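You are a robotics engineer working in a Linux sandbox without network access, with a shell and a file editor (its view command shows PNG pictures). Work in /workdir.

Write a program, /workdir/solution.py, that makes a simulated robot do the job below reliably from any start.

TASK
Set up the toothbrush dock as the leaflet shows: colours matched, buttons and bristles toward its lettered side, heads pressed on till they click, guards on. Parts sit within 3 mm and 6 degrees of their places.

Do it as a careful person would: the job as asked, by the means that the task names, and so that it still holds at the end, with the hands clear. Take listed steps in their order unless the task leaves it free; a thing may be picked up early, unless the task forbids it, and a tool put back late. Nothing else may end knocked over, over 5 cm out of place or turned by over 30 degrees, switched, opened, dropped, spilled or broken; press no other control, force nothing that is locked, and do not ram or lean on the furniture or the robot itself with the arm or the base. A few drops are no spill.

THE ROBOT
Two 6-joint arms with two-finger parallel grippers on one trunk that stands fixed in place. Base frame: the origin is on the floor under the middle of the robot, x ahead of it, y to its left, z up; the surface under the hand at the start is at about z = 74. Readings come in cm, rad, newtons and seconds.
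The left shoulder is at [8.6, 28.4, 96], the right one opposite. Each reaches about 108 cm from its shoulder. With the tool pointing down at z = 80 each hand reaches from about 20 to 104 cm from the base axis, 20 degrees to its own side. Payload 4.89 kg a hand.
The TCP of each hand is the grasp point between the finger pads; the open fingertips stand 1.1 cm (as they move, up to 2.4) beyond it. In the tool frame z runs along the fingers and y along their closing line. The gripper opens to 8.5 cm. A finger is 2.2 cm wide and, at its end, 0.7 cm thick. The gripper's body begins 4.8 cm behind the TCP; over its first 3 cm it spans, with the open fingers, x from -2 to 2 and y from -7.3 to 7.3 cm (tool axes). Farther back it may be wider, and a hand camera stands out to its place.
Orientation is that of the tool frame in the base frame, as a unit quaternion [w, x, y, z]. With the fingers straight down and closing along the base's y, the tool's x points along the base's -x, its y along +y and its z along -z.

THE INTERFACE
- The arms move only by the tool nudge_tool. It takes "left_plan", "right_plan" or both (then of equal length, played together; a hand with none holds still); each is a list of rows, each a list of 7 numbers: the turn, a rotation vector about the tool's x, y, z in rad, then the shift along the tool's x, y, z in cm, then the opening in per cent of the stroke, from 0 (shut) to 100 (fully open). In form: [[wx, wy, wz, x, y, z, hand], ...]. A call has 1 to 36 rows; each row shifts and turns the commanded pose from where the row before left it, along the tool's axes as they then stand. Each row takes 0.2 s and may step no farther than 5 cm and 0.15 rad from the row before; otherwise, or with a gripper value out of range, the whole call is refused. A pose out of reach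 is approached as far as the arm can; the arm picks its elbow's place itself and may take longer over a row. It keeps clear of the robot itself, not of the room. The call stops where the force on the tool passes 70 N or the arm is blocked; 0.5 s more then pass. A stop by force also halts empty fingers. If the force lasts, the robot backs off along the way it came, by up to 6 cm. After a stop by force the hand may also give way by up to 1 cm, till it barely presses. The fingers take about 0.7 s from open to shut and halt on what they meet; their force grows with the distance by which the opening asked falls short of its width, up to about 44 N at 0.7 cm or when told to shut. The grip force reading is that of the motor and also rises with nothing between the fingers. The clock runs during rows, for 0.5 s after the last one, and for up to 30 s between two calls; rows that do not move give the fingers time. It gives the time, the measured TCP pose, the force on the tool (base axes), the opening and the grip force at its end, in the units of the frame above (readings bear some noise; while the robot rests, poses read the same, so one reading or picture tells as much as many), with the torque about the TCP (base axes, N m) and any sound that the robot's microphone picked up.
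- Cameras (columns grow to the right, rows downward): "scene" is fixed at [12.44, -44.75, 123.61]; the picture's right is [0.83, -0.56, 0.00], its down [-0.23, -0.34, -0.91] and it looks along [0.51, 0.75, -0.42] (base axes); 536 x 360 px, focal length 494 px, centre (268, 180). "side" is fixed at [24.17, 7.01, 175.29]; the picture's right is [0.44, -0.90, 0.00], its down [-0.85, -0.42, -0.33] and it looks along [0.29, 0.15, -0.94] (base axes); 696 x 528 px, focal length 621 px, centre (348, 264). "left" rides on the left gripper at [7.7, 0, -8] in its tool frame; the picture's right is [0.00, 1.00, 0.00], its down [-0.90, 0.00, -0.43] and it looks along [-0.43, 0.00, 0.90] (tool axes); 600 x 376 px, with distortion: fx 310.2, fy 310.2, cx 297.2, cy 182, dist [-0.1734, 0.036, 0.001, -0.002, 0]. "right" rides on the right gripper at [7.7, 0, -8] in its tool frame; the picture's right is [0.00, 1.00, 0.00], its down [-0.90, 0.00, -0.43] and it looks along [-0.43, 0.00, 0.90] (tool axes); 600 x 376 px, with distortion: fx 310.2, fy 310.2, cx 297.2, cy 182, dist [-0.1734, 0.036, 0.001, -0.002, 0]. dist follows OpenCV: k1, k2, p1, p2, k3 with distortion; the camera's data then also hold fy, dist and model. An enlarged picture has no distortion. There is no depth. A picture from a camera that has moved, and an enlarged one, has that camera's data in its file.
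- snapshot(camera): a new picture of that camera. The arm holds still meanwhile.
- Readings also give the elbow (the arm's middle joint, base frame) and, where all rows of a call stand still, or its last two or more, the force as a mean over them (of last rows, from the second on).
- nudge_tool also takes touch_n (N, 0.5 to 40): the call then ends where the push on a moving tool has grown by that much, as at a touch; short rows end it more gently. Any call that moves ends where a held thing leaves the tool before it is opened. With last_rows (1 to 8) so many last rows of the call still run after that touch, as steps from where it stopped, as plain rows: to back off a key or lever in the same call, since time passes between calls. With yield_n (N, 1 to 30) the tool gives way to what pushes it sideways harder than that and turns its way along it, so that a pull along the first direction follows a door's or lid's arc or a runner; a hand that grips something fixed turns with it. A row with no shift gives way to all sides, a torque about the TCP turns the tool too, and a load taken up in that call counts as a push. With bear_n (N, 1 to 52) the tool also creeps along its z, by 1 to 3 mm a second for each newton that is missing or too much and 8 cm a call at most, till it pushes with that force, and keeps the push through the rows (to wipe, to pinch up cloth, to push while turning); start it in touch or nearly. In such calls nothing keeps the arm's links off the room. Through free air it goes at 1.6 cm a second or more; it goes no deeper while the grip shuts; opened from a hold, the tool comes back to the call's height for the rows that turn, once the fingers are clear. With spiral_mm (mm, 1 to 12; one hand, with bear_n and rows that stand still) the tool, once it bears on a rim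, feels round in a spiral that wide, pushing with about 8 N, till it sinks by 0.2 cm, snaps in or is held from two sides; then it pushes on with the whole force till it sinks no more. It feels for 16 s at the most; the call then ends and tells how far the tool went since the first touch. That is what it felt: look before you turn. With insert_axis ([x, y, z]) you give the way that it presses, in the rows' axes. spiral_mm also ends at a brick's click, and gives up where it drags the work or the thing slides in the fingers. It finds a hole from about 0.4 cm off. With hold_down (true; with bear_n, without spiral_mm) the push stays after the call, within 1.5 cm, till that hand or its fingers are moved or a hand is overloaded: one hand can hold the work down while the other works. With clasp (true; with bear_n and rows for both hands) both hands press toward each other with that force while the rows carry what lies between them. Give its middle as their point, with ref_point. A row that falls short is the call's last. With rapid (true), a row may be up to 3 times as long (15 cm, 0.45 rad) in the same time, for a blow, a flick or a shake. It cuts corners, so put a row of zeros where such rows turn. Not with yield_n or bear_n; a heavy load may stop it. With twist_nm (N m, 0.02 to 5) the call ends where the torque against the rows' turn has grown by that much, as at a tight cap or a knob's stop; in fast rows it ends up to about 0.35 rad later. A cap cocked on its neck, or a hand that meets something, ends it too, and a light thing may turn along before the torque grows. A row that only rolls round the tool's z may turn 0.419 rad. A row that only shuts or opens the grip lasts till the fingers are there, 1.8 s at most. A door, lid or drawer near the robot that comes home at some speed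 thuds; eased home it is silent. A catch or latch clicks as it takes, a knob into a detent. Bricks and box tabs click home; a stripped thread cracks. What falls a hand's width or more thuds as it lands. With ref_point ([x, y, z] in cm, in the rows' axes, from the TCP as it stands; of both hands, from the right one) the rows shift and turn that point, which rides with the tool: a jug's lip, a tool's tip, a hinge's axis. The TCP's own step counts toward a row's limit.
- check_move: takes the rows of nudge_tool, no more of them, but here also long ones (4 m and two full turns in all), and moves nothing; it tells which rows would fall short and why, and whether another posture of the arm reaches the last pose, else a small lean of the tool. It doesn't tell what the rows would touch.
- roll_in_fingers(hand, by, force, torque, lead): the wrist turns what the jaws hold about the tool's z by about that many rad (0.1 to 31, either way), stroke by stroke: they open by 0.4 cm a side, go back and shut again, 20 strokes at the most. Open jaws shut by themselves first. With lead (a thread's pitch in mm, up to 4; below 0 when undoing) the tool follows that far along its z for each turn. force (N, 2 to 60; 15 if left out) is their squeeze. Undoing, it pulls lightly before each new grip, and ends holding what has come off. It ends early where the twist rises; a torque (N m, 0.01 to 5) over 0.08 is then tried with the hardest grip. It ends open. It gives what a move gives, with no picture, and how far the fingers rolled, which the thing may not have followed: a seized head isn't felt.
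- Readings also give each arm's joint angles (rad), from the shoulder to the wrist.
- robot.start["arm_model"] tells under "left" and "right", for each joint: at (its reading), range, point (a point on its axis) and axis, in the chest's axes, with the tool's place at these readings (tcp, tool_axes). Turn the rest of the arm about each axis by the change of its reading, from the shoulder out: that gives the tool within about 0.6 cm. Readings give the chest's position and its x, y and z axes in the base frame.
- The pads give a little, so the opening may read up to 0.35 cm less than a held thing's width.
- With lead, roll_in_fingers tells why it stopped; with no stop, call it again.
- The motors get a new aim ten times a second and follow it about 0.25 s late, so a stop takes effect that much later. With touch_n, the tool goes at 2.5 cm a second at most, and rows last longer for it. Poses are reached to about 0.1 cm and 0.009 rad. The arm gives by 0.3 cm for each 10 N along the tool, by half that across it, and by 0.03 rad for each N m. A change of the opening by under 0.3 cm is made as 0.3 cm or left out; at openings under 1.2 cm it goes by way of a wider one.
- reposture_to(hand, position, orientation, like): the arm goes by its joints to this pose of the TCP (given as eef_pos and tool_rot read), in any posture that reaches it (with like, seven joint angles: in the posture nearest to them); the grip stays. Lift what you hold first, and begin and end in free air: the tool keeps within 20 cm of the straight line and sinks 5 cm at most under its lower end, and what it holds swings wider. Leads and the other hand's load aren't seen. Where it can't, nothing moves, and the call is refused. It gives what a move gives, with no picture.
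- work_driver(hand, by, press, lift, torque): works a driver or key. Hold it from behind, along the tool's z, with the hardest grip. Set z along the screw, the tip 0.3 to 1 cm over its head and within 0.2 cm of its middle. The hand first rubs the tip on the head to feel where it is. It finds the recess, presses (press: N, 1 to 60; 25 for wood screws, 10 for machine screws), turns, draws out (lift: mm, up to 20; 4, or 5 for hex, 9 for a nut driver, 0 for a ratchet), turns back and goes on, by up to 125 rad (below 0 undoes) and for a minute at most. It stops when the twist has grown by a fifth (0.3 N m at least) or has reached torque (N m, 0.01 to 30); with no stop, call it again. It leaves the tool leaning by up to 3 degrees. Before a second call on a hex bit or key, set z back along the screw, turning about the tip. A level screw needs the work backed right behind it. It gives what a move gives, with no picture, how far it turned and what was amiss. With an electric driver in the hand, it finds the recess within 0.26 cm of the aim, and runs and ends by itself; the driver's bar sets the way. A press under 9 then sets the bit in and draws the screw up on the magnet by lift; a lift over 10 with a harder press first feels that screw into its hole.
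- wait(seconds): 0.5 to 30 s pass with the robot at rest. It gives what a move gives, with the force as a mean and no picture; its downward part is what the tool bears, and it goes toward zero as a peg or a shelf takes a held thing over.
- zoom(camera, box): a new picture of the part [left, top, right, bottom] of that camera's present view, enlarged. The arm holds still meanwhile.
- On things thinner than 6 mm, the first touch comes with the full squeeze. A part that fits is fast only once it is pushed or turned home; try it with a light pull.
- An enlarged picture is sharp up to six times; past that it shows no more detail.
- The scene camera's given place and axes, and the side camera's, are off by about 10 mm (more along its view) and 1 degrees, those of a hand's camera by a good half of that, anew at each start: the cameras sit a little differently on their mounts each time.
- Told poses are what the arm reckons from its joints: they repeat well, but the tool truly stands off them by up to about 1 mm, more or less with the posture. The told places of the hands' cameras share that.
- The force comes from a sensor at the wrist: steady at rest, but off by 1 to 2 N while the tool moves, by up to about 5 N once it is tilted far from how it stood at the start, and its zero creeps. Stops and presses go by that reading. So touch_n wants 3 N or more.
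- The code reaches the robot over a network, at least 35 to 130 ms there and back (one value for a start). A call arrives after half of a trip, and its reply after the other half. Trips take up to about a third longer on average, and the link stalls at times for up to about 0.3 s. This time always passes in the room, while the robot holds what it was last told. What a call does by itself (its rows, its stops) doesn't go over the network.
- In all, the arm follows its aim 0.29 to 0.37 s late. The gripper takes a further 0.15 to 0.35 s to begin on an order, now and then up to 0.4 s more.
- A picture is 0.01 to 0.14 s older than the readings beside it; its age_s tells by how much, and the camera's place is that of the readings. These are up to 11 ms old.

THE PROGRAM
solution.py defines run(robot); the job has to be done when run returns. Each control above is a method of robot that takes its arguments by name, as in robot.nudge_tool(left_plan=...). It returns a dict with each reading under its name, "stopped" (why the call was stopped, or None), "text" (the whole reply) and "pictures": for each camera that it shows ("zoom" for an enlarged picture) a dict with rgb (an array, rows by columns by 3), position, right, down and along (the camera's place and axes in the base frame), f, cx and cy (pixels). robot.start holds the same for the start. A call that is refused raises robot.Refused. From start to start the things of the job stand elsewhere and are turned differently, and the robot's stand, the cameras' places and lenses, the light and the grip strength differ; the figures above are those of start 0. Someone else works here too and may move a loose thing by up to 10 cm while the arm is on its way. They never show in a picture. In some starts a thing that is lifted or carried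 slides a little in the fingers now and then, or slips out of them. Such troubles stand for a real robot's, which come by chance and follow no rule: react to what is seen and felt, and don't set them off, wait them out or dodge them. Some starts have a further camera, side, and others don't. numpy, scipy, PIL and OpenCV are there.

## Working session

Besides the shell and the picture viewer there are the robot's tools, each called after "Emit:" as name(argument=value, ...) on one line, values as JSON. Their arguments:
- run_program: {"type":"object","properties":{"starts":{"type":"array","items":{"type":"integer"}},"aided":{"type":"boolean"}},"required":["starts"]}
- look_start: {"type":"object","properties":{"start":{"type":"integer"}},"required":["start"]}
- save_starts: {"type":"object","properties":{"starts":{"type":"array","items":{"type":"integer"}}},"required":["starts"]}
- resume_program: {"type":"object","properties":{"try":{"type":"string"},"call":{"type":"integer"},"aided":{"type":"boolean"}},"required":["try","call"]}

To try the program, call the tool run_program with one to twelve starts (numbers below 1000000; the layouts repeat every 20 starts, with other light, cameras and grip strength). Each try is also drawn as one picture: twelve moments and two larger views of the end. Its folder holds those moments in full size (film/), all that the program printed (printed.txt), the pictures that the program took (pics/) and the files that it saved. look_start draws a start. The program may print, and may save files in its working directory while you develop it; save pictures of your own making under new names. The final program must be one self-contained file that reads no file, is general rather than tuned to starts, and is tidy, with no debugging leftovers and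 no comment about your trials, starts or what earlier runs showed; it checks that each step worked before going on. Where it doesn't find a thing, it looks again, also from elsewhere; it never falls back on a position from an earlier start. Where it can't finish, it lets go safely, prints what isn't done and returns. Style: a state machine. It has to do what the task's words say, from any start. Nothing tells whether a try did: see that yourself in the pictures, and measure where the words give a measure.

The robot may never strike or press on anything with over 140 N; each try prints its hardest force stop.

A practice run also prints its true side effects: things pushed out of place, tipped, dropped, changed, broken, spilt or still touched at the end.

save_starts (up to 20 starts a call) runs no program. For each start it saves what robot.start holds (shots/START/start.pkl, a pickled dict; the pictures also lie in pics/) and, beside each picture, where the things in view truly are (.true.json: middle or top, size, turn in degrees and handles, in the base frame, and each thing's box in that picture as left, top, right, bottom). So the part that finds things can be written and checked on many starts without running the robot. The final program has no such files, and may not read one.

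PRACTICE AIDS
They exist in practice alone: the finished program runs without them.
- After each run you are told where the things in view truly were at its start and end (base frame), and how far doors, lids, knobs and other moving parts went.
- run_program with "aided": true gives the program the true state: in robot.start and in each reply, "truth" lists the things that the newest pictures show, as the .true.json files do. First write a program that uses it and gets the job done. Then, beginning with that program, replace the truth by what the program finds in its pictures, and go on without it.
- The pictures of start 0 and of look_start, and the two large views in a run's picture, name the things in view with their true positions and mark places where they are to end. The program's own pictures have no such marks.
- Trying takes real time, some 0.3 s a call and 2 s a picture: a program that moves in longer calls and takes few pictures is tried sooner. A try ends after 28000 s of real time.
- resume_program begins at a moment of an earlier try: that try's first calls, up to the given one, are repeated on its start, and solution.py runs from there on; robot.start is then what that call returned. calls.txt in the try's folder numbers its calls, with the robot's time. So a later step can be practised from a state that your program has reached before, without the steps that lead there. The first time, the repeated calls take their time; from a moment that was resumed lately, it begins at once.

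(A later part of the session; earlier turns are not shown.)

```bash
cd /workdir && cat src/e_*.py src/f_*.py
```

```text
# -------------------------------------------------------------------------------------- vision

# Hue from, to, and the saturation at which a colour begins to count and counts fully.
TINTS = {"blue": (190, 240, 0.3, 0.48), "green": (90, 170, 0.15, 0.35), "orange": (5, 32, 0.45, 0.65),
         "purple": (258, 320, 0.15, 0.35), "yellow": (48, 70, 0.3, 0.5), "wood": (22, 46, 0.22, 0.32),
         "pale blue": (190, 240, 0.08, 0.2), "pale green": (90, 170, 0.06, 0.15),
         "pale orange": (5, 42, 0.1, 0.25), "pale purple": (258, 320, 0.06, 0.15)}

# The play of a fit: how far a thing may shift (cm) and turn (rad) from where it is expected.
LEVEL = np.array([1, 1, 1, 1e-4, 1e-4, 0.3])
LOOSE = np.array([1, 1, 1, 0.2, 0.2, 0.2])
SLIDING = np.array([1, 1, 0.002, 1e-4, 1e-4, 0.3])
HELD_FAST = np.array([0.04, 0.05, 0.05, 0.004, 0.006, 0.015])
HELD_SLID = np.array([0.04, 0.05, 0.5, 0.004, 0.1, 0.2])
HELD_ASKEW = np.array([0.3, 0.05, 0.3, 0.004, 0.2, 0.2])

Outline = namedtuple("Outline", "points normals colours")


class Match(namedtuple("Match", "part evidence edges")):
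    """A part as fitted to views, and how well they bear it out."""

    @property
    def good(self):
        return self.edges > 0.42


def sample(image, pixels):
    pixels = pixels.astype(np.float32)
    return cv2.remap(image, pixels[..., 0], pixels[..., 1], cv2.INTER_LINEAR,
                     borderMode=cv2.BORDER_REPLICATE)


def camera_pose(picture):
    axes = np.column_stack([picture[key] for key in ("right", "down", "along")])
    return frame(picture["position"], Rotation.from_matrix(axes).as_matrix())


class Eye:
    """The left hand's camera, with what is known of its mount and its colour cast."""

    def __init__(self, robot, arm):
        self.robot, self.arm = robot, arm
        self.lens = robot.start["pictures"]["left"]
        self.mount = inv(arm.pose) @ camera_pose(self.lens)
        self.error, self.gains, self.pictures = np.eye(4), np.full(3, 1 / 255, np.float32), 1

    def picture(self, points=None, held=None):
        """A view enlarged round the points, or of all that the camera sees."""
        size = np.array(self.lens["rgb"].shape[1::-1])
        low, high = np.zeros(2), size
        if points is not None:
            local = placed(inv(self.arm.pose @ self.mount @ self.error), points)
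            flat = np.clip(local[:, :2] / np.maximum(local[:, 2:], 1), -1.2, 1.2)
            square, (k1, k2) = (flat ** 2).sum(1, keepdims=True), self.lens["dist"][:2]
            pixels = flat * (1 + k1 * square + k2 * square ** 2) * self.lens["f"]
            pixels += (self.lens["cx"], self.lens["cy"])
            half = size / 2 * np.clip((np.ptp(pixels, axis=0) / size).max(), 1 / 6, 1)
            middle = np.clip((pixels.min(0) + pixels.max(0)) / 2, half, size - half)
            low, high = middle - half, middle + half
        box = [int(round(value)) for value in (*low, *high)]
        view = View(self.robot.zoom(camera="left", box=box)["pictures"]["zoom"], self.arm.gap, held, self)
        self.pictures += 1
        self.mount = self.mount @ twist(untwist(inv(self.arm.pose @ self.mount) @ view.told) / self.pictures)
        return view

    def balance(self, views):
        """Takes the brightest pale things in the views as white."""
        pixels = np.vstack([cv2.medianBlur(view.raw, 5)[::3, ::3].reshape(-1, 3) for view in views])
        pixels = pixels[pixels.max(1) < 250]
        pale = pixels.min(1)
        self.gains = (1 / np.median(pixels[pale >= np.percentile(pale, 98)], 0)).astype(np.float32)

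    def calibrate(self, dock, views):
        """Finds how the camera sits on its mount from views of the dock. Gives the dock and the misfit."""
        marks = np.array([piece.points.mean(0) for piece in dock.shape])
        for reach in (1.8, 0.3):
            seen = [view.project(placed(locate([dock], [view], reach, (0,), LEVEL).part.pose, marks))
                    for view in views]
            error, pose = self.error, dock.pose

            def misfit(step):
                self.error = error @ twist(step[:6])
                dock.pose = pose @ twist([*step[6:9], 0, 0, step[9]])
                return np.ravel([(view.project(placed(dock.pose, marks)) - pixels) / view.scale(pose[:3, 3])
                                 for view, pixels in zip(views, seen)])

            left = misfit(least_squares(misfit, np.zeros(10), loss="soft_l1", f_scale=0.02).x)
        return np.sqrt((left ** 2).mean())


class View:
    """An undistorted picture with the place that it was taken from."""

    def __init__(self, picture, gap, held, eye):
        self.raw, self.f, self.centre = picture["rgb"], picture["f"], np.array([picture["cx"], picture["cy"]])
        self.told, self.gap, self.held, self.eye, self.layers = camera_pose(picture), gap, held, eye, {}

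    @property
    def camera(self):
        return self.told @ self.eye.error

    @property
    def tool(self):
        return self.told @ inv(self.eye.mount)

    @cached_property
    def rgb(self):
        return cv2.GaussianBlur(self.raw * self.eye.gains, (0, 0), 0.7 + self.f / 2500)

    @cached_property
    def hsv(self):
        return cv2.split(cv2.cvtColor(self.rgb, cv2.COLOR_RGB2HSV))

    def project(self, points):
        camera = self.camera
        local = (points - camera[:3, 3]) @ camera[:3, :3]
        return local[..., :2] / np.maximum(local[..., 2:], 0.5) * self.f + self.centre

    def slopes(self, points):
        """Pixels that the points move for each cm along x, y and z."""
        return (self.project(points[:, None] + 0.01 * np.eye(3)) - self.project(points)[:, None]) / 0.01

    def scale(self, points):
        """Pixels to the cm at the points."""
        camera = self.camera
        return self.f / np.maximum((points - camera[:3, 3]) @ camera[:3, 2], 1)

    def contains(self, pixels):
        return ((pixels > 3) & (pixels < np.array(self.raw.shape[1::-1]) - 4)).all(-1)

    def tint(self, colour):
        """How well each pixel fits a colour, from 0 to 1."""
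        if colour not in self.layers:
            hue, saturation, value = self.hsv
            if colour == "white":
                layer = ramp(saturation, 0.35, 0.15) * ramp(value, 0.15, 0.3)
            else:
                low, high, weak, strong = TINTS[colour]
                layer = (ramp(hue, low - 4, low) * ramp(hue, high + 4, high) * ramp(saturation, weak, strong)
                         * ramp(value, 0.05, 0.12))
            self.layers[colour] = layer.astype(np.float32)
        return self.layers[colour]

    def grain(self, blur):
        """The direction of the edges at a blur, as cosine and sine of twice their angle."""
        blur = round(max(blur, 0.8), 1)
        if blur not in self.layers:
            soft = cv2.GaussianBlur(self.rgb, (0, 0), blur * 0.7)
            dy, dx = np.gradient(soft * blur, axis=(0, 1))
            terms = np.dstack([(dx * dx - dy * dy).sum(2), (2 * dx * dy).sum(2), (dx * dx + dy * dy).sum(2)])
            terms = cv2.GaussianBlur(terms, (0, 0), blur * 0.7)
            self.layers[blur] = terms[..., :2] / (terms[..., 2:] + 0.025 ** 2)
        return self.layers[blur]

    def clutter(self, point):
        """How much each pixel lies on a sharp edge, for things as far off as the point."""
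        blur = max(0.06 * self.scale(point), 0.7)
        fine, coarse = (cv2.GaussianBlur(self.rgb, (0, 0), size * blur) for size in (1, 2.5))
        sharp = norm(fine - coarse, axis=2) / (norm(coarse, axis=2) + 0.2)
        return ramp(cv2.dilate(sharp, disc(2 * blur)), 0.015, 0.04)

    def hand(self):
        """The fingers and what they hold, as (pose, piece) pairs."""
        tool = self.tool
        pieces = [(tool @ turn("z", side), piece) for side in (0, 180) for piece in finger(round(self.gap, 1))]
        return pieces + ([(tool @ self.held.pose, piece) for piece in self.held.shape] if self.held else [])


@lru_cache(None)
def finger(gap):
    return [Piece(block(*box)) for box in hand_boxes(gap)[:4]]


def hidden(points, eye, pose, piece, margin):
    """Which of the points the piece, grown by the margin, hides from the eye."""
    normals = piece.planes[:, :3] @ pose[:3, :3].T
    height = (points - pose[:3, 3]) @ normals.T + piece.planes[:, 3] - margin
    climb = (eye - points) @ normals.T
    crossing = -height / np.where(abs(climb) < 1e-9, 1e-9, climb)
    enters = np.where(climb <= -1e-9, crossing, 0).max(1)
    return np.maximum(enters, 0) < np.where(climb > -1e-9, crossing, 1).min(1)


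def outline(part, view, spacing, others=(), above=-np.inf):
    """Points along the edges of a part that show in the view, with their outward normals there."""
    points, normals, colours = [], [], []
    for piece in part.shape:
        corners = placed(part.pose, piece.points)
        pixels = view.project(corners)
        first = cv2.convexHull(pixels.astype(np.float32), returnPoints=False)[:, 0]
        second = np.roll(first, -1)
        sides = pixels[second] - pixels[first]
        ends = np.r_[0, np.cumsum(norm(sides, axis=1))]
        count = int(np.clip(ends[-1] / view.scale(corners.mean(0)) / spacing, 8, 12 / spacing))
        at = np.interp((np.arange(count) + 0.5) / count * ends[-1], ends, np.arange(len(ends)))
        side, share = at.astype(int), (at % 1)[:, None]
        points.append(corners[first[side]] * (1 - share) + corners[second[side]] * share)
        normals.append(unit(sides[side][:, ::-1] * (1, -1)))
        colours += [piece.colour or ""] * count
    points, normals, eye = np.vstack(points), np.vstack(normals), view.camera[:3, 3]
    shown = view.contains(view.project(points)) & (points[:, 2] > above)
    solids = [(part.pose, piece, -0.015) for piece in part.shape]
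    solids += [(pose, piece, 0.06) for pose, piece in view.hand()]
    solids += [(other.pose, piece, 0.06) for other in others for piece in other.shape]
    for pose, piece, margin in solids:
        if piece.planes is not None and shown.any():
            shown[shown] = ~hidden(points[shown], eye, pose, piece, margin)
    return Outline(points[shown], normals[shown], np.array(colours)[shown])


def agreement(view, line, blur, shifts=np.zeros((1, 3))):
    """How well the view bears out an outline, for each of the shifts: evidence, edges and colour."""
    if len(line.points) < 8:
        return np.zeros((3, len(shifts)))
    scale = np.median(view.scale(line.points))
    pixels = view.project(line.points)[:, None] + shifts @ view.slopes(line.points)
    x, y = line.normals.T
    edges = (sample(view.grain(blur * scale), pixels) * np.c_[x * x - y * y, 2 * x * y][:, None]).sum(2)
    inside = pixels - line.normals[:, None] * max(0.1 * scale, 2)
    colours = np.vstack([sample(view.tint(colour), inside[line.colours == colour])
                         for colour in set(line.colours.tolist()) - {""}] or [0 * edges])
    return np.array([(edges - 0.3).sum(0) + 0.5 * (colours - 0.5).sum(0), edges.mean(0), colours.mean(0)])


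def edge_offsets(view, line, reach):
    """Pixels from each point of an outline to the edge near it, and how clear that edge is."""
    steps = np.arange(-np.ceil(reach) - 1, np.ceil(reach) + 1.1, 0.5)
    profile = sample(view.rgb, view.project(line.points)[:, None] + steps[:, None] * line.normals[:, None])
    strength = norm(profile[:, 2:] - profile[:, :-2], axis=2)
    steps, middle = steps[2:-2], strength[:, 1:-1]
    peaks = (middle >= strength[:, :-2]) & (middle > strength[:, 2:])
    best = (middle * peaks * np.exp(-(steps / reach) ** 2)).argmax(1)
    rows = np.arange(len(best))
    before, top, after = (strength[rows, best + n] for n in range(3))
    nudge = 0.25 * (after - before) / np.maximum(2 * top - before - after, 1e-6)
    return steps[best] + np.clip(nudge, -0.25, 0.25), peaks[rows, best] * ramp(top, 0.008, 0.03)


def refine(part, views, play, basis=None, **sight):
    """Draws a part onto the edges in the views.

    The play is along the axes of the basis, which by default stands level in the middle of the part.
    """
    basis = frame(part.middle) if basis is None else basis
    start, total = part.pose, np.zeros(6)
    for reach in (0.2, 0.15, 0.1, 0.07, 0.05, 0.04):
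        rows, offsets, weights = [np.zeros((0, 6))], [], []
        for view in views:
            line = outline(part, view, 0.1, **sight)
            if len(line.points):
                scale = view.scale(line.points)
                offset, weight = edge_offsets(view, line, max(reach * np.median(scale), 2))
                slope = (view.slopes(line.points) * line.normals[:, None]).sum(2) / scale[:, None]
                moment = np.cross(line.points - basis[:3, 3], slope)
                rows.append(np.c_[slope @ basis[:3, :3], moment @ basis[:3, :3]])
                offsets += list(offset / scale)
                weights += list(weight)
        rows, offsets, step = np.vstack(rows), np.array(offsets), np.zeros(6)
        for _ in range(4):
            weight = np.array(weights) / (1 + ((offsets - rows @ step) / (reach / 3)) ** 2) ** 2
            weighed = rows.T * weight * 30 / max(len(rows), 30) / 0.015 ** 2
            stiffness = 1 / np.square(play)
            step = np.linalg.solve(weighed @ rows + np.diag(stiffness), weighed @ offsets - stiffness * total)
        total += step
        part = part.at(basis @ twist(total) @ inv(basis) @ start)
    scores = np.array([agreement(view, outline(part, view, 0.1, **sight), 0.03)[:, 0] for view in views])
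    return Match(part, scores[:, 0].sum(), (scores[:, 1].mean() + scores[:, 1].min()) / 2)


def locate(guesses, views, reach, heights, play, basis=None, **sight):
    """The best match for any of the guesses, moved by up to the reach and to any of the heights."""
    step = max(reach / 10, 0.08)
    across = np.arange(-round(reach / step), round(reach / step) + 1) * step
    shifts = np.array(list(product(across, across, heights))) @ (np.eye(3) if basis is None else basis[:3, :3].T)
    found = []
    for guess in guesses:
        score = sum(agreement(view, outline(guess, view, 0.2, **sight), 0.7 * step, shifts)[0] for view in views)
        found.append((score.max(), guess.at(frame(shifts[score.argmax()]) @ guess.pose)))
    found.sort(key=lambda entry: -entry[0])
    return max((refine(part, views, play, basis, **sight) for _, part in found[:4]), key=evidence)


def evidence(match):
    return match.evidence


def rest_poses(guess):
    """The ways in which a part may rest about the guess, as groups of (guesses, play)."""
    def resting(attitude, turns):
        parts = [guess.at(turn("z", angle) @ attitude) for angle in turns]
        return [part.at(frame([*(guess.middle - part.middle)[:2], guess.floor - part.floor]) @ part.pose)
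                for part in parts]

    if guess.kind == "ring":
        return [(resting(np.eye(4), [0]), LEVEL * (1, 1, 1, 300, 300, 1e-3))]
    if guess.kind == "guard":
        return [(resting(attitude, range(0, span, 15)), LEVEL) for attitude, span in
                ((np.eye(4), 180), (turn("x", 180), 180), (turn("x", 90), 360), (turn("y", 90), 360))]
    if guess.upright:
        return [([guess.at(guess.pose @ turn("z", angle)) for angle in range(0, 360, 15)], LEVEL)]
    return [([part for roll in range(0, 360, 30) for part in
              resting(frame(rotation=guess.pose[:3, :3]) @ turn("z", roll), (end - 6, end, end + 6))], LOOSE)
            for end in (0, 180)]


def recognise(guess, views, reach, heights, others):
    """The best match for a part that rests about the guess, in whatever way."""
    above = guess.floor + 2.5 if guess.kind == "handle" and guess.upright else -np.inf
    matches = [locate(group, views, reach, heights, play, others=others, above=above)
               for group, play in rest_poses(guess)]
    return max(matches, key=lambda match: match.evidence - 17 * len(views) * (match.part.pose[2, 2] < -0.7))


def colour_seen(part, views, others):
    """Which of the four colours a handle or ring shows most of."""
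    def share(colour):
        painted = Part(part.kind, "pale " + colour, part.pose)
        return sum(agreement(view, outline(painted, view, 0.2, others), 0.03)[2, 0] for view in views)

    return max(COLOURS, key=share)


def squared(held):
    """A part in the tool frame as the closing fingers leave it: midway between them and flat to the pads."""
    place = placed(held.pose, HOLDS[held.kind].height * UP)
    if held.kind in COLOURED:
        closing = unit(held.pose[1, :3] * (1, 1, 0))
    else:
        closing = np.eye(3)[abs(held.pose[1, :3]).argmax()] * np.sign(max(held.pose[1, :3], key=abs))
    swing = twist([0, 0, 0, *np.cross(held.pose[:3, :3] @ closing, (0, 1, 0))])
    held = held.at(frame(place) @ swing @ frame(-place) @ held.pose)
    return held.at(shift(y=-held.middle[1]) @ held.pose)


def in_fingers(held, view):
    """The best match for a part that was held thus in the tool frame, and whether it has moved since."""
    part = held.at(view.tool @ held.pose)
    axis = part.pose[:3, 2]
    across = unit(np.cross(view.tool[:3, 1], axis))
    basis = frame(placed(part.pose, HOLDS[part.kind].height * UP), np.c_[across, np.cross(axis, across), axis])
    rolls = part.kind == "handle"
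    freedom = (1, 1, 1, 1, 1, 1 if rolls else 1e-3)

    def guesses(pitches, spins):
        return [part.at(basis @ turn("y", pitch) @ turn("z", spin) @ inv(basis) @ part.pose)
                for pitch in pitches for spin in (spins if rolls else (0,))]

    fast = refine(part, [view], HELD_FAST * freedom, basis)
    slid = locate(guesses(range(-6, 7, 2), range(-30, 31, 6)), [view], 0, np.arange(-1.6, 0.9, 0.06),
                  HELD_SLID * freedom, basis)
    best = slid if slid.edges > fast.edges + 0.06 and slid.evidence > fast.evidence + 6 else fast
    if best.edges < 0.52:
        askew = locate(guesses(range(-32, 33, 4), range(-60, 61, 15)), [view], 0.8, np.arange(-1.2, 1.3, 0.15),
                       HELD_ASKEW * freedom, basis)
        best = askew if askew.edges > best.edges + 0.15 else best
    return best, best is not fast


# -------------------------------------------------------------------------------------- survey

CELL = 0.25
GRID = np.stack(np.meshgrid(np.arange(28, 108, CELL), np.arange(-50, 100, CELL), indexing="ij"), -1)
DOCK_BODY = block((-4.5, 4.5), (-12.5, 12.5), (-DOCK_HEIGHT, 0))
# Heights on a part's axis at which it is looked for.
SPINES = {"handle": (3.0, 5.0, 7.0, 10.0, 12.0), "ring": (0.6,), "head": (1.0, 2.5, 4.5, 6.0, 7.0),
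          "guard": (1.3,)}


def disc(radius):
    reach = np.arange(-int(radius), int(radius) + 1)
    return (np.hypot(reach, reach[:, None]) <= radius).astype(np.uint8)


def opened(image, radius):
    """The image without what is bright and narrower than twice the radius."""
    return cv2.morphologyEx(image, cv2.MORPH_OPEN, disc(radius))


def offset(chart, way):
    """The chart with the value from some way off at each cell."""
    return cv2.warpAffine(chart, np.array([[1, 0, -way[1] / CELL], [0, 1, -way[0] / CELL]]), chart.shape[::-1])


def away_from(places, distance):
    """The cells that lie farther than a distance from all of the places."""
    return np.all([norm(GRID - place[:2], axis=2) > distance for place in places], 0)


def largest_patch(mask):
    count, labels, stats, _ = cv2.connectedComponentsWithStats(mask.astype(np.uint8))
    return labels == 1 + (stats[1:, cv2.CC_STAT_AREA].argmax() if count > 1 else 0)


def best_poses(charts, poses, least, apart):
    """From one chart of scores for each pose: the best places as (score, pose there), best first."""
    charts = np.array(charts)
    best = charts.max(0)
    while best.max() > least:
        row, column = np.unravel_index(best.argmax(), best.shape)
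        yield best[row, column], shift(*GRID[row, column]) @ poses[charts[:, row, column].argmax()]
        best[norm(GRID - GRID[row, column], axis=2) < apart] = 0


def free_pixels(view, known=()):
    """1 where neither the hand nor the known things cover the view."""
    solids = [placed(pose, piece.points) for pose, piece in view.hand()]
    for part in known:
        body = [DOCK_BODY] if part.kind == "dock" else [piece.points for piece in part.shape]
        solids += [placed(part.pose, points) for points in body]
    free = np.ones(view.raw.shape[:2], np.float32)
    for points in solids:
        corners = cv2.convexHull(view.project(points).round().astype(np.int32))
        cv2.fillConvexPoly(free, corners, 0)
        cv2.polylines(free, [corners], True, 0, int(0.5 * view.scale(points.mean(0))) + 1)
    free[[0, -1]] = free[:, [0, -1]] = 0
    return free


def stands_out(view, colour):
    """How much each pixel looks like a small thing of a colour."""
    if colour != "white":
        return view.tint(colour)
    pale = view.rgb.min(2)
    return ramp(pale / (opened(pale, view.f / 22) + 0.05), 1.08, 1.35) * ramp(view.hsv[1], 0.4, 0.2)


class Survey:
    """Wide views of the table, laid over each other on level planes."""

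    def __init__(self, views):
        self.views = views

    def charter(self, layer, known=()):
        """A function that charts a layer of the views at a height, as a mean over those that see it."""
        masks = [free_pixels(view, known)[..., None] for view in self.views]
        stacks = [np.dstack([np.atleast_3d(layer(view)) * mask, mask]) for view, mask in zip(self.views, masks)]

        def chart(height):
            points = np.dstack([GRID, np.full(GRID.shape[:2], height)])
            total = sum(sample(stack, view.project(points)) for view, stack in zip(self.views, stacks))
            return np.squeeze(total[..., :-1] / (total[..., -1:] + 0.6))

        return chart

    def docks(self):
        """Poses at which the four coloured marks may lie on a white ground, best first."""
        height = TABLE + DOCK_HEIGHT
        band = disc(SOCKET_MARK / CELL) - np.pad(disc(1.5 / CELL), 2).astype(np.float32)
        white = cv2.blur(self.charter(lambda view: view.tint("white"))(height), (5, 5))
        marks = {colour: cv2.filter2D(self.charter(lambda view: view.tint("pale " + colour))(height), -1,
                                      band / band.sum()) for colour in COLOURS}
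        poses = [shift(z=height) @ turn("z", angle) for angle in range(0, 360, 4)]
        charts = [np.prod([offset(marks[c], placed(pose, SOCKETS[c])) for c in COLOURS], 0).clip(0) ** 0.25
                  * np.min([offset(white, placed(pose, (x, y, 0))) for x in (-3, 3) for y in (-6, 0, 6)], 0)
                  for pose in poses]
        return [(score, Part("dock", None, pose)) for score, pose in islice(best_poses(charts, poses, 0.05, 8), 3)]

    def ground(self, dock):
        """A chart of the table's top in front of the leaflet, and balls that fill the leaflet."""
        table = dock.pose[2, 3] - DOCK_HEIGHT
        wood = self.charter(lambda view: view.tint("wood"))(table) > 0.6
        top = np.zeros(wood.shape, np.uint8)
        cv2.fillConvexPoly(top, cv2.convexHull(cv2.findNonZero(opened(wood.astype(np.uint8), 2.5 / CELL))), 1)
        paper = self.charter(lambda view: ramp(view.hsv[1], 0.14, 0.08) * ramp(view.hsv[2], 0.4, 0.55), [dock])(table)
        paper = ((paper > 0.5) & (GRID[..., 0] > dock.pose[0, 3] + 5)).astype(np.uint8)
        sheet = largest_patch(opened(cv2.morphologyEx(paper, cv2.MORPH_CLOSE, disc(2 / CELL)) * top, 2 / CELL))
        foot = [GRID[sheet[:, n].argmax(), n] for n in np.flatnonzero(sheet.any(0))[::10]]
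        leaflet = [(x + 2 + 0.4 * z, y, table + z, 2.0) for x, y in foot for z in np.arange(1, 28, 2.5)]
        top[np.maximum.accumulate(sheet)] = 0
        return top, np.array(leaflet).reshape(-1, 4)

    def bare(self, top, table, known):
        """A chart of how far each place on the table lies from any edge or rim."""
        middle = np.r_[GRID[top > 0].mean(0), table]
        plain = self.charter(lambda view: view.clutter(middle), known)(table + TRAY) < 0.3
        return cv2.distanceTransform(plain * cv2.erode(top, disc(2 / CELL), borderValue=0), cv2.DIST_L2, 5) * CELL

    def parts(self, kind, colour, known, table, free):
        """Where a part may stand or lie within the free cells, as (score, part), best first."""
        tint = colour or {"head": "white", "guard": "yellow"}[kind]
        chart = self.charter(lambda view: stands_out(view, tint), known)

        def level(height):
            soft = cv2.GaussianBlur(chart(table + 0.3 + height), (0, 0), 0.4 / CELL)
            return (soft - opened(soft, 2.5 / CELL)) * free

        poses, charts = [shift(z=table + 0.3)], [np.min([level(height) for height in SPINES[kind]], 0)]
        if len(SPINES[kind]) > 1:
            radius = BALLS[kind][0, 3]
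            low = level(radius)
            for angle in range(0, 180, 6):
                poses.append(shift(z=table + 0.3 + radius) @ turn("z", angle) @ turn("y", 90)
                             @ shift(z=-np.mean(SPINES[kind])))
                along = [offset(low, placed(poses[-1], height * UP)) for height in SPINES[kind]]
                beyond = [offset(low, placed(poses[-1], height * UP)) for height in (-1.5, SPINES[kind][-1] + 2.5)]
                charts.append(0.35 * (np.min(along, 0) + np.mean(along, 0)) - 0.7 * np.max(beyond, 0))
        return [(score, Part(kind, colour, pose)) for score, pose in islice(best_poses(charts, poses, 0.1, 2.5), 12)]
```

```bash
cd /workdir && cat src/g_*.py src/h_*.py
```

```text
# ------------------------------------------------------------------------------------ planning

HOVER = 4.2
# How each kind is held: the height on its axis, how far the fingertips reach past it, the angle between
# the ways to close on it, how far the hand may lean while it stands, and how far aside it may be held.
Hold = namedtuple("Hold", "height past spacing lean asides")
HOLDS = {"handle": Hold(10.3, 1.0, 15, 20, (0,)), "ring": Hold(0.4, 0.25, 15, 30, (0, -0.5, 0.5)),
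         "head": Hold(6.5, 1.1, 180, 40, (0,)), "guard": Hold(1.6, 0.7, 90, 40, (0, -0.5, 0.5))}
MOST_LEAN = 60
Grasp = namedtuple("Grasp", "cost part tool gap rise")
Goal = namedtuple("Goal", "cost part socket")


def route(start, goal, gap, balls, floor, safe, load):
    """Poses to go through from start to goal: up to a clear height (the safe one at best), across and down."""
    ends = clearance([start, goal], gap, balls, floor, load)
    best, best_room = None, -np.inf
    near = norm(start[:3, 3] - goal[:3, 3]) < 16
    for height in [0] * bool(near) + sorted(np.arange(96, 113, 2.0), key=lambda z: (z < safe, abs(z - safe))):
        stops = [start, raised(start, height), raised(goal, height), goal] if height else [start, goal]
        poses = np.vstack([between(a, b) for a, b in zip(stops, stops[1:])])
        away = norm(poses[:, None, :3, 3] - np.array([start[:3, 3], goal[:3, 3]]), axis=2)
        asked = np.minimum((ends - 0.2 + 0.1 * away).min(1), 2.5)
        room = (clearance(poses, gap, balls, floor, load) - asked).min()
        if room > best_room:
            best, best_room = stops[1:], room
        if room >= 0:
            break
    return best, best_room


def viewpoints(target, distance, bearings, slants, mount, gap, balls, floor, load):
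    """Tool poses that show the target clear of the balls, as (cost, bearing, pose), best first."""
    options = []
    for bearing, slant, farther in product(bearings, slants, (0, 4, 9)):
        lean = slant - np.clip(slant, 18, 38)
        eye = placed(frame(target) @ turn("z", bearing) @ turn("y", slant), (0, 0, distance + farther))
        pose = turn("z", bearing) @ turn("y", lean) @ DOWN
        pose[:3, 3] = eye - placed(pose, mount[:3, 3])
        sight, offsets = unit(eye - target), balls[:, :3] - target
        along = offsets @ sight
        blocked = (along > 2) & (norm(offsets - along[:, None] * sight, axis=1) < balls[:, 3] + 1.2)
        options.append((farther / 6 + abs(slant - slants[0]) / 15 + 3 * blocked.any(), bearing, pose))
    poses = np.array([pose for _, _, pose in options])
    room, roll = clearance(poses, gap, balls, floor, load), posture(poses)[1]
    return sorted(((cost + abs(r) / 3 + 2 * ramp(free, 3, 1), bearing, pose)
                   for (cost, bearing, pose), free, r in zip(options, room, roll) if free > 1),
                  key=lambda option: option[0])


def strain(tools):
    """The cost of the hand's lean and roll at each tool pose; infinite where it is out of reach."""
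    reached, roll, _ = posture(tools)
    lean = np.degrees(np.arccos(np.clip(-tools[:, 2, 2], -1, 1)))
    return np.where(reached & (lean < MOST_LEAN + 4), lean / 12 + (lean / 25) ** 2 + abs(roll) / 4, np.inf)


def awkwardness(tools, gap, balls, floor, rise):
    """The cost of working at each tool pose, coming from above; infinite where it can't be done."""
    room = np.min([clearance(shift(z=height) @ tools, gap, balls, floor) for height in (0, rise / 2, rise)], 0)
    return np.where(room > 0.1, strain(tools) + 4 * ramp(room, 1.5, 0.1) ** 2, np.inf)


def righting(part, balls, floor):
    """The cost of leaning the hand over the top of a lying part, as is needed to stand it up."""
    place = frame(placed(part.pose, HOLDS[part.kind].height * UP) + 2.2 * UP)
    bearing = np.degrees(np.arctan2(part.pose[1, 2], part.pose[0, 2]))
    tools = np.array([place @ turn("z", bearing + side) @ turn("y", lean) @ DOWN @ shift(z=-0.8)
                      for side, lean in ((0, 35), (180, -55))])
    return awkwardness(tools, 3.5, balls, floor, 5).min()


def footprint(tool, width, gap):
    """Places that the two fingertips pass over while they close."""
    sides = np.linspace(width / 2 + 0.3, gap / 2 + 1.0, 6)
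    points = np.stack(np.meshgrid(np.linspace(-1.2, 1.2, 9), np.r_[sides, -sides], fingertip(gap)), -1)
    return placed(tool, points.reshape(-1, 3))[:, :2]


def grasps(part, balls, floor, roughness, tilts=(0,)):
    """The ways to take a part, cheapest first. Roughness tells how uneven the ground is at places.

    The hand leans about its closing line; only where it does not fit otherwise is that line tilted too.
    """
    hold, axis, points = HOLDS[part.kind], part.pose[:3, 2], part.points
    balls = balls[balls[:, 2] + balls[:, 3] > floor + 0.7]
    if abs(axis[2]) > 0.7:
        bearings = heading(part.pose) + np.arange(0, 360, hold.spacing)
    else:
        bearings = np.degrees(np.arctan2(axis[1], axis[0])) + np.arange(0, 360, 180 if part.kind in STANDS else 90)
    most = hold.lean if axis[2] > 0.7 else MOST_LEAN
    leans = [lean for lean in range(-most, most + 1, 5) if abs(lean) < 10 or lean % 10 == 0 or most == MOST_LEAN]
    ways = list(product(leans, hold.asides))
    holds = np.array([turn("y", lean) @ DOWN @ shift(aside, 0, hold.past - 2.4) for lean, aside in ways])
    place, options = frame(placed(part.pose, hold.height * UP)), []
    rise = max(points[:, 2].max() + 1.5 + hold.past - place[2, 3], 5)
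    for bearing, tilt, margin in product(bearings, tilts, (1.6, 0.9)):
        tools = place @ turn("z", bearing) @ turn("x", tilt) @ holds
        width = np.ptp(points @ tools[0, :3, 1])
        side = (width + margin) / 2 + 0.75
        lowest = (tools[:, 2, :3] @ block((-1.1, 1.1), (-side, side), (2.42,)).T).min(1) + tools[:, 2, 3]
        tools[:, 2, 3] += np.maximum(floor + 0.15 - lowest, 0)
        costs = awkwardness(tools, width + margin, balls, floor, rise) + 1.6 - margin + abs(tilt) / 2
        for n in np.flatnonzero(costs < np.inf):
            cost = costs[n] + abs(ways[n][1])
            if part.kind == "handle" and tools[n, :3, 0] @ part.pose[:3, 0] < 0.65:
                cost += 2  # the button would be out of sight
            if lowest[n] < floor + 1.6:
                cost += 25 * roughness(footprint(tools[n], width, width + margin)).mean()
            options.append(Grasp(cost, part, tools[n], width + margin, rise))
    if not options and tilts == (0,):
        return grasps(part, balls, floor, roughness, (-26, -13, 13, 26))
    return sorted(options, key=lambda grasp: grasp.cost)


# --------------------------------------------------------------------------------------- bench

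# The turns about its own axis that leave a part the same.
SYMMETRY = {"handle": 360, "ring": 15, "head": 360, "guard": 180}


def sort_of(kind, socket):
    """The kind and colour of the part that belongs at a socket."""
    return kind, socket if kind in COLOURED else None


def apart(one, other):
    """The level distance between two parts."""
    return norm((one.middle - other.middle)[:2])


def sits(part, seat, shifted, angle):
    """Whether a part lies within this distance and angle of its seat."""
    error = inv(seat.pose) @ part.pose
    turned = 0 if part.kind == "ring" else heading(error)
    if part.kind == "guard":
        turned = wrapped(2 * turned) / 2
    return norm(part.middle - seat.middle) < shifted and abs(turned) < angle and error[2, 2] > np.cos(np.radians(angle))


class Bench:
    """What is known of the table and of the things on it."""

    def __init__(self):
        self.dock, self.table = None, TABLE
        self.done, self.tried = set(), set()  # places (kind, socket) that are filled, or perhaps filled
        self.loose = {}  # the parts that are found, with the views of them
        self.guesses = defaultdict(list)  # for each kind and colour, (score, part) where it is yet to be looked for
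        self.stands, self.snags = [], np.zeros((0, 2))
        self.bare, self.leaflet = None, None

    @property
    def floor(self):
        return self.table + TRAY

    @property
    def missing(self):
        return [place for place in product(STEPS, COLOURS) if place not in self.done]

    @property
    def step(self):
        return self.missing[0][0] if self.missing else None

    @property
    def wanted(self):
        """How many parts of each kind and colour have yet to be found."""
        needed = Counter(sort_of(*place) for place in self.missing)
        return needed - Counter((part.kind, part.colour) for part in self.loose)

    @property
    def fitted(self):
        return [self.seat(*place) for place in sorted(self.done)]

    def seat(self, kind, socket):
        pose = self.dock.pose @ frame(SOCKETS[socket] - SOCKET_DEPTH * UP) @ SEATS[kind]
        return Part(*sort_of(kind, socket), pose)

    def settle(self, place):
        self.tried.discard(place)
        self.done.add(place)

    def chart(self, survey):
        """Takes from a survey where the parts may be and where the table is bare."""
        top, self.leaflet = survey.ground(self.dock)
        for part in self.loose:
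            self.guess(part)
        self.loose, known = {}, [self.dock, *self.fitted]
        deck = (abs((GRID - self.dock.pose[:2, 3]) @ self.dock.pose[:2, :2]) < DOCK_BODY.max(0)[:2]).all(2)
        deck &= away_from(placed(self.dock.pose, list(SOCKETS.values())), SOCKET_MARK + 0.5)
        for (kind, colour), count in self.wanted.items():
            free = cv2.erode(top, disc(1 / CELL))
            if kind not in COLOURED:
                free *= away_from([part.pose[:3, 3] for part in known + self.stands
                                   if part.kind in ("handle", "holder")], 4)
            for score, part in (survey.parts(kind, colour, known, self.table, free)
                                + survey.parts(kind, colour, self.fitted, self.table + DOCK_HEIGHT, deck)):
                self.guess(part, score)
            known += [part for _, part in self.guesses[kind, colour][:count]]
        self.bare = survey.bare(top, self.table, known)

    def guess(self, part, score=1.0):
        """Notes a place to look for a part at, unless a better guess lies there."""
        guesses = self.guesses[part.kind, part.colour]
        near = [entry for entry in guesses if apart(part, entry[1]) < 2]
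        if all(score >= other for other, _ in near):
            guesses[:] = sorted([entry for entry in guesses if entry not in near] + [(score, part)],
                                key=lambda entry: -entry[0])[:12]

    def add(self, part, views):
        """Takes note of a loose part, unless it is known already."""
        if all(norm(part.middle - other.middle) > 1.2 for other in self.loose):
            self.loose[part] = views
            if part.kind in STANDS and part.upright and abs(part.floor - self.floor) < 0.3:
                self.stands.append(Part(STANDS[part.kind], None, part.pose))
        self.tried = {place for place in self.tried if self.wanted[sort_of(*place)]}

    def balls(self, *spared):
        """All that is in the hand's way, but for what stands at the places of the spared parts."""
        guessed = [part for key, count in self.wanted.items() for _, part in self.guesses[key][:count]]
        unchecked = [self.seat(*place) for place in self.tried]
        balls = [self.leaflet, *[balls_of(thing.kind, thing.pose) for thing in [self.dock, *self.stands]]]
        for parts, doubt in (([*self.fitted, *unchecked, *self.loose], 0), (guessed, 1)):
            balls += [balls_of(part.kind, part.pose) + (0, 0, 0, doubt) for part in parts
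                      if all(apart(part, other) > 1.2 for other in spared)]
        return np.vstack(balls)

    def roughness(self, part):
        """A function that tells how likely a rim or the like is at places round a loose part."""
        views = self.loose[part]
        layers = [np.where(free_pixels(view, [part]), view.clutter(part.middle), 0.1).astype(np.float32)
                  for view in views]

        def rough(places):
            points = np.c_[places, np.full(len(places), part.floor + 0.6)][None]
            seen = np.min([sample(layer, view.project(points))[0] for view, layer in zip(views, layers)], 0)
            return np.maximum(seen, (norm(places[:, None] - self.snags, axis=2) < 0.15).any(1) / 2)

        return rough

    def socket_goals(self, part):
        """The places in the dock that a part may take. It has to stand upright before it goes there."""
        sockets = [socket for kind, socket in self.missing if part.pose[2, 2] > 0.9
                   and sort_of(kind, socket) == (part.kind, part.colour) and (kind, socket) not in self.tried]
        return [Goal(0, part.at(self.seat(part.kind, socket).pose @ turn("z", angle)), socket)
                for socket in sockets for angle in range(0, 360, SYMMETRY[part.kind])]

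    def rest_goals(self, part):
        """Places on the bare table to put a part down on, upright if it can be, for a better grasp."""
        places, bare = GRID[::12, ::12].reshape(-1, 2), self.bare[::12, ::12].ravel()
        balls = self.balls(part)
        room = (norm(places[:, None] - balls[:, :2], axis=2) - balls[:, 3]).min(1)
        costs = (3 * ramp(bare, 7, 2.5) + 4 * ramp(room, 14, 3) + abs(norm(places - SHOULDER[:2], axis=1) - 62) / 8
                 + norm(places - part.middle[:2], axis=1) / 25 + 100 * ((bare < 2.5) | (room < 3)))
        attitudes = [(0, turn("z", heading(self.dock.pose)))]
        if part.pose[2, 2] < -0.7:
            attitudes += [(10, turn(axis, angle)) for axis in "xy" for angle in (90, -90)]
        if not part.upright:
            attitudes.append((25 - 20 * part.pose[2, 2], frame(rotation=part.pose[:3, :3])))
        goals, fall = [], 0.7 * (part.kind == "ring")  # the fingertips may reach past so flat a part
        for n, (cost, attitude), angle in product(np.argsort(costs)[:16], attitudes, range(-180, 180, 30)):
            rest = part.at(turn("z", angle) @ attitude)
            rest.pose = frame([*places[n] - rest.middle[:2], self.table + fall - rest.floor]) @ rest.pose
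            if abs(rest.pose[2, 2]) < 0.7:
                cost += righting(rest, balls, self.table)
            goals.append(Goal(20 + cost + costs[n] + abs(angle) / 120, rest, None))
        return [goal for goal in goals if goal.cost < 100]

    def best_goal(self, goals, held, gap, taken=(), limit=np.inf):
        """The cheapest of the goals for a part that lies thus in the tool frame; None if all cost over the limit."""
        if not goals:
            return None
        tools = np.array([goal.part.pose for goal in goals]) @ inv(held.pose)
        least, best, balls = strain(tools) + [goal.cost for goal in goals], None, {}
        for n in np.argsort(least):
            cost, part, socket = goals[n]
            if least[n] >= limit:
                break
            if socket and tools[n, 2, 0] > 0.25:
                continue  # the camera would not see past the held part
            if socket not in balls:
                balls[socket] = self.balls(*taken, *([part] if socket else []))
            cost += awkwardness(tools[n:n + 1], gap, balls[socket], self.table, HOVER + 1)[0]
            if cost < limit:
                best, limit = Goal(cost, part, socket), cost
        return best

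    def best_grasp(self):
        """The cheapest way to bring a loose part nearer to its place, or None."""
        options = {part: grasps(part, self.balls(part), part.floor, self.roughness(part)) for part in self.loose}
        for find_goals in (self.socket_goals, self.rest_goals):
            best, limit = None, np.inf
            for part, ways in options.items():
                goals = find_goals(part) if ways else []
                for grasp in ways:
                    held = part.at(inv(grasp.tool) @ part.pose)
                    goal = self.best_goal(goals, held, grasp.gap, [part], limit - grasp.cost)
                    if goal:
                        limit = grasp.cost + goal.cost
                        best = grasp._replace(cost=limit)
            if best:
                return best
        return None
```

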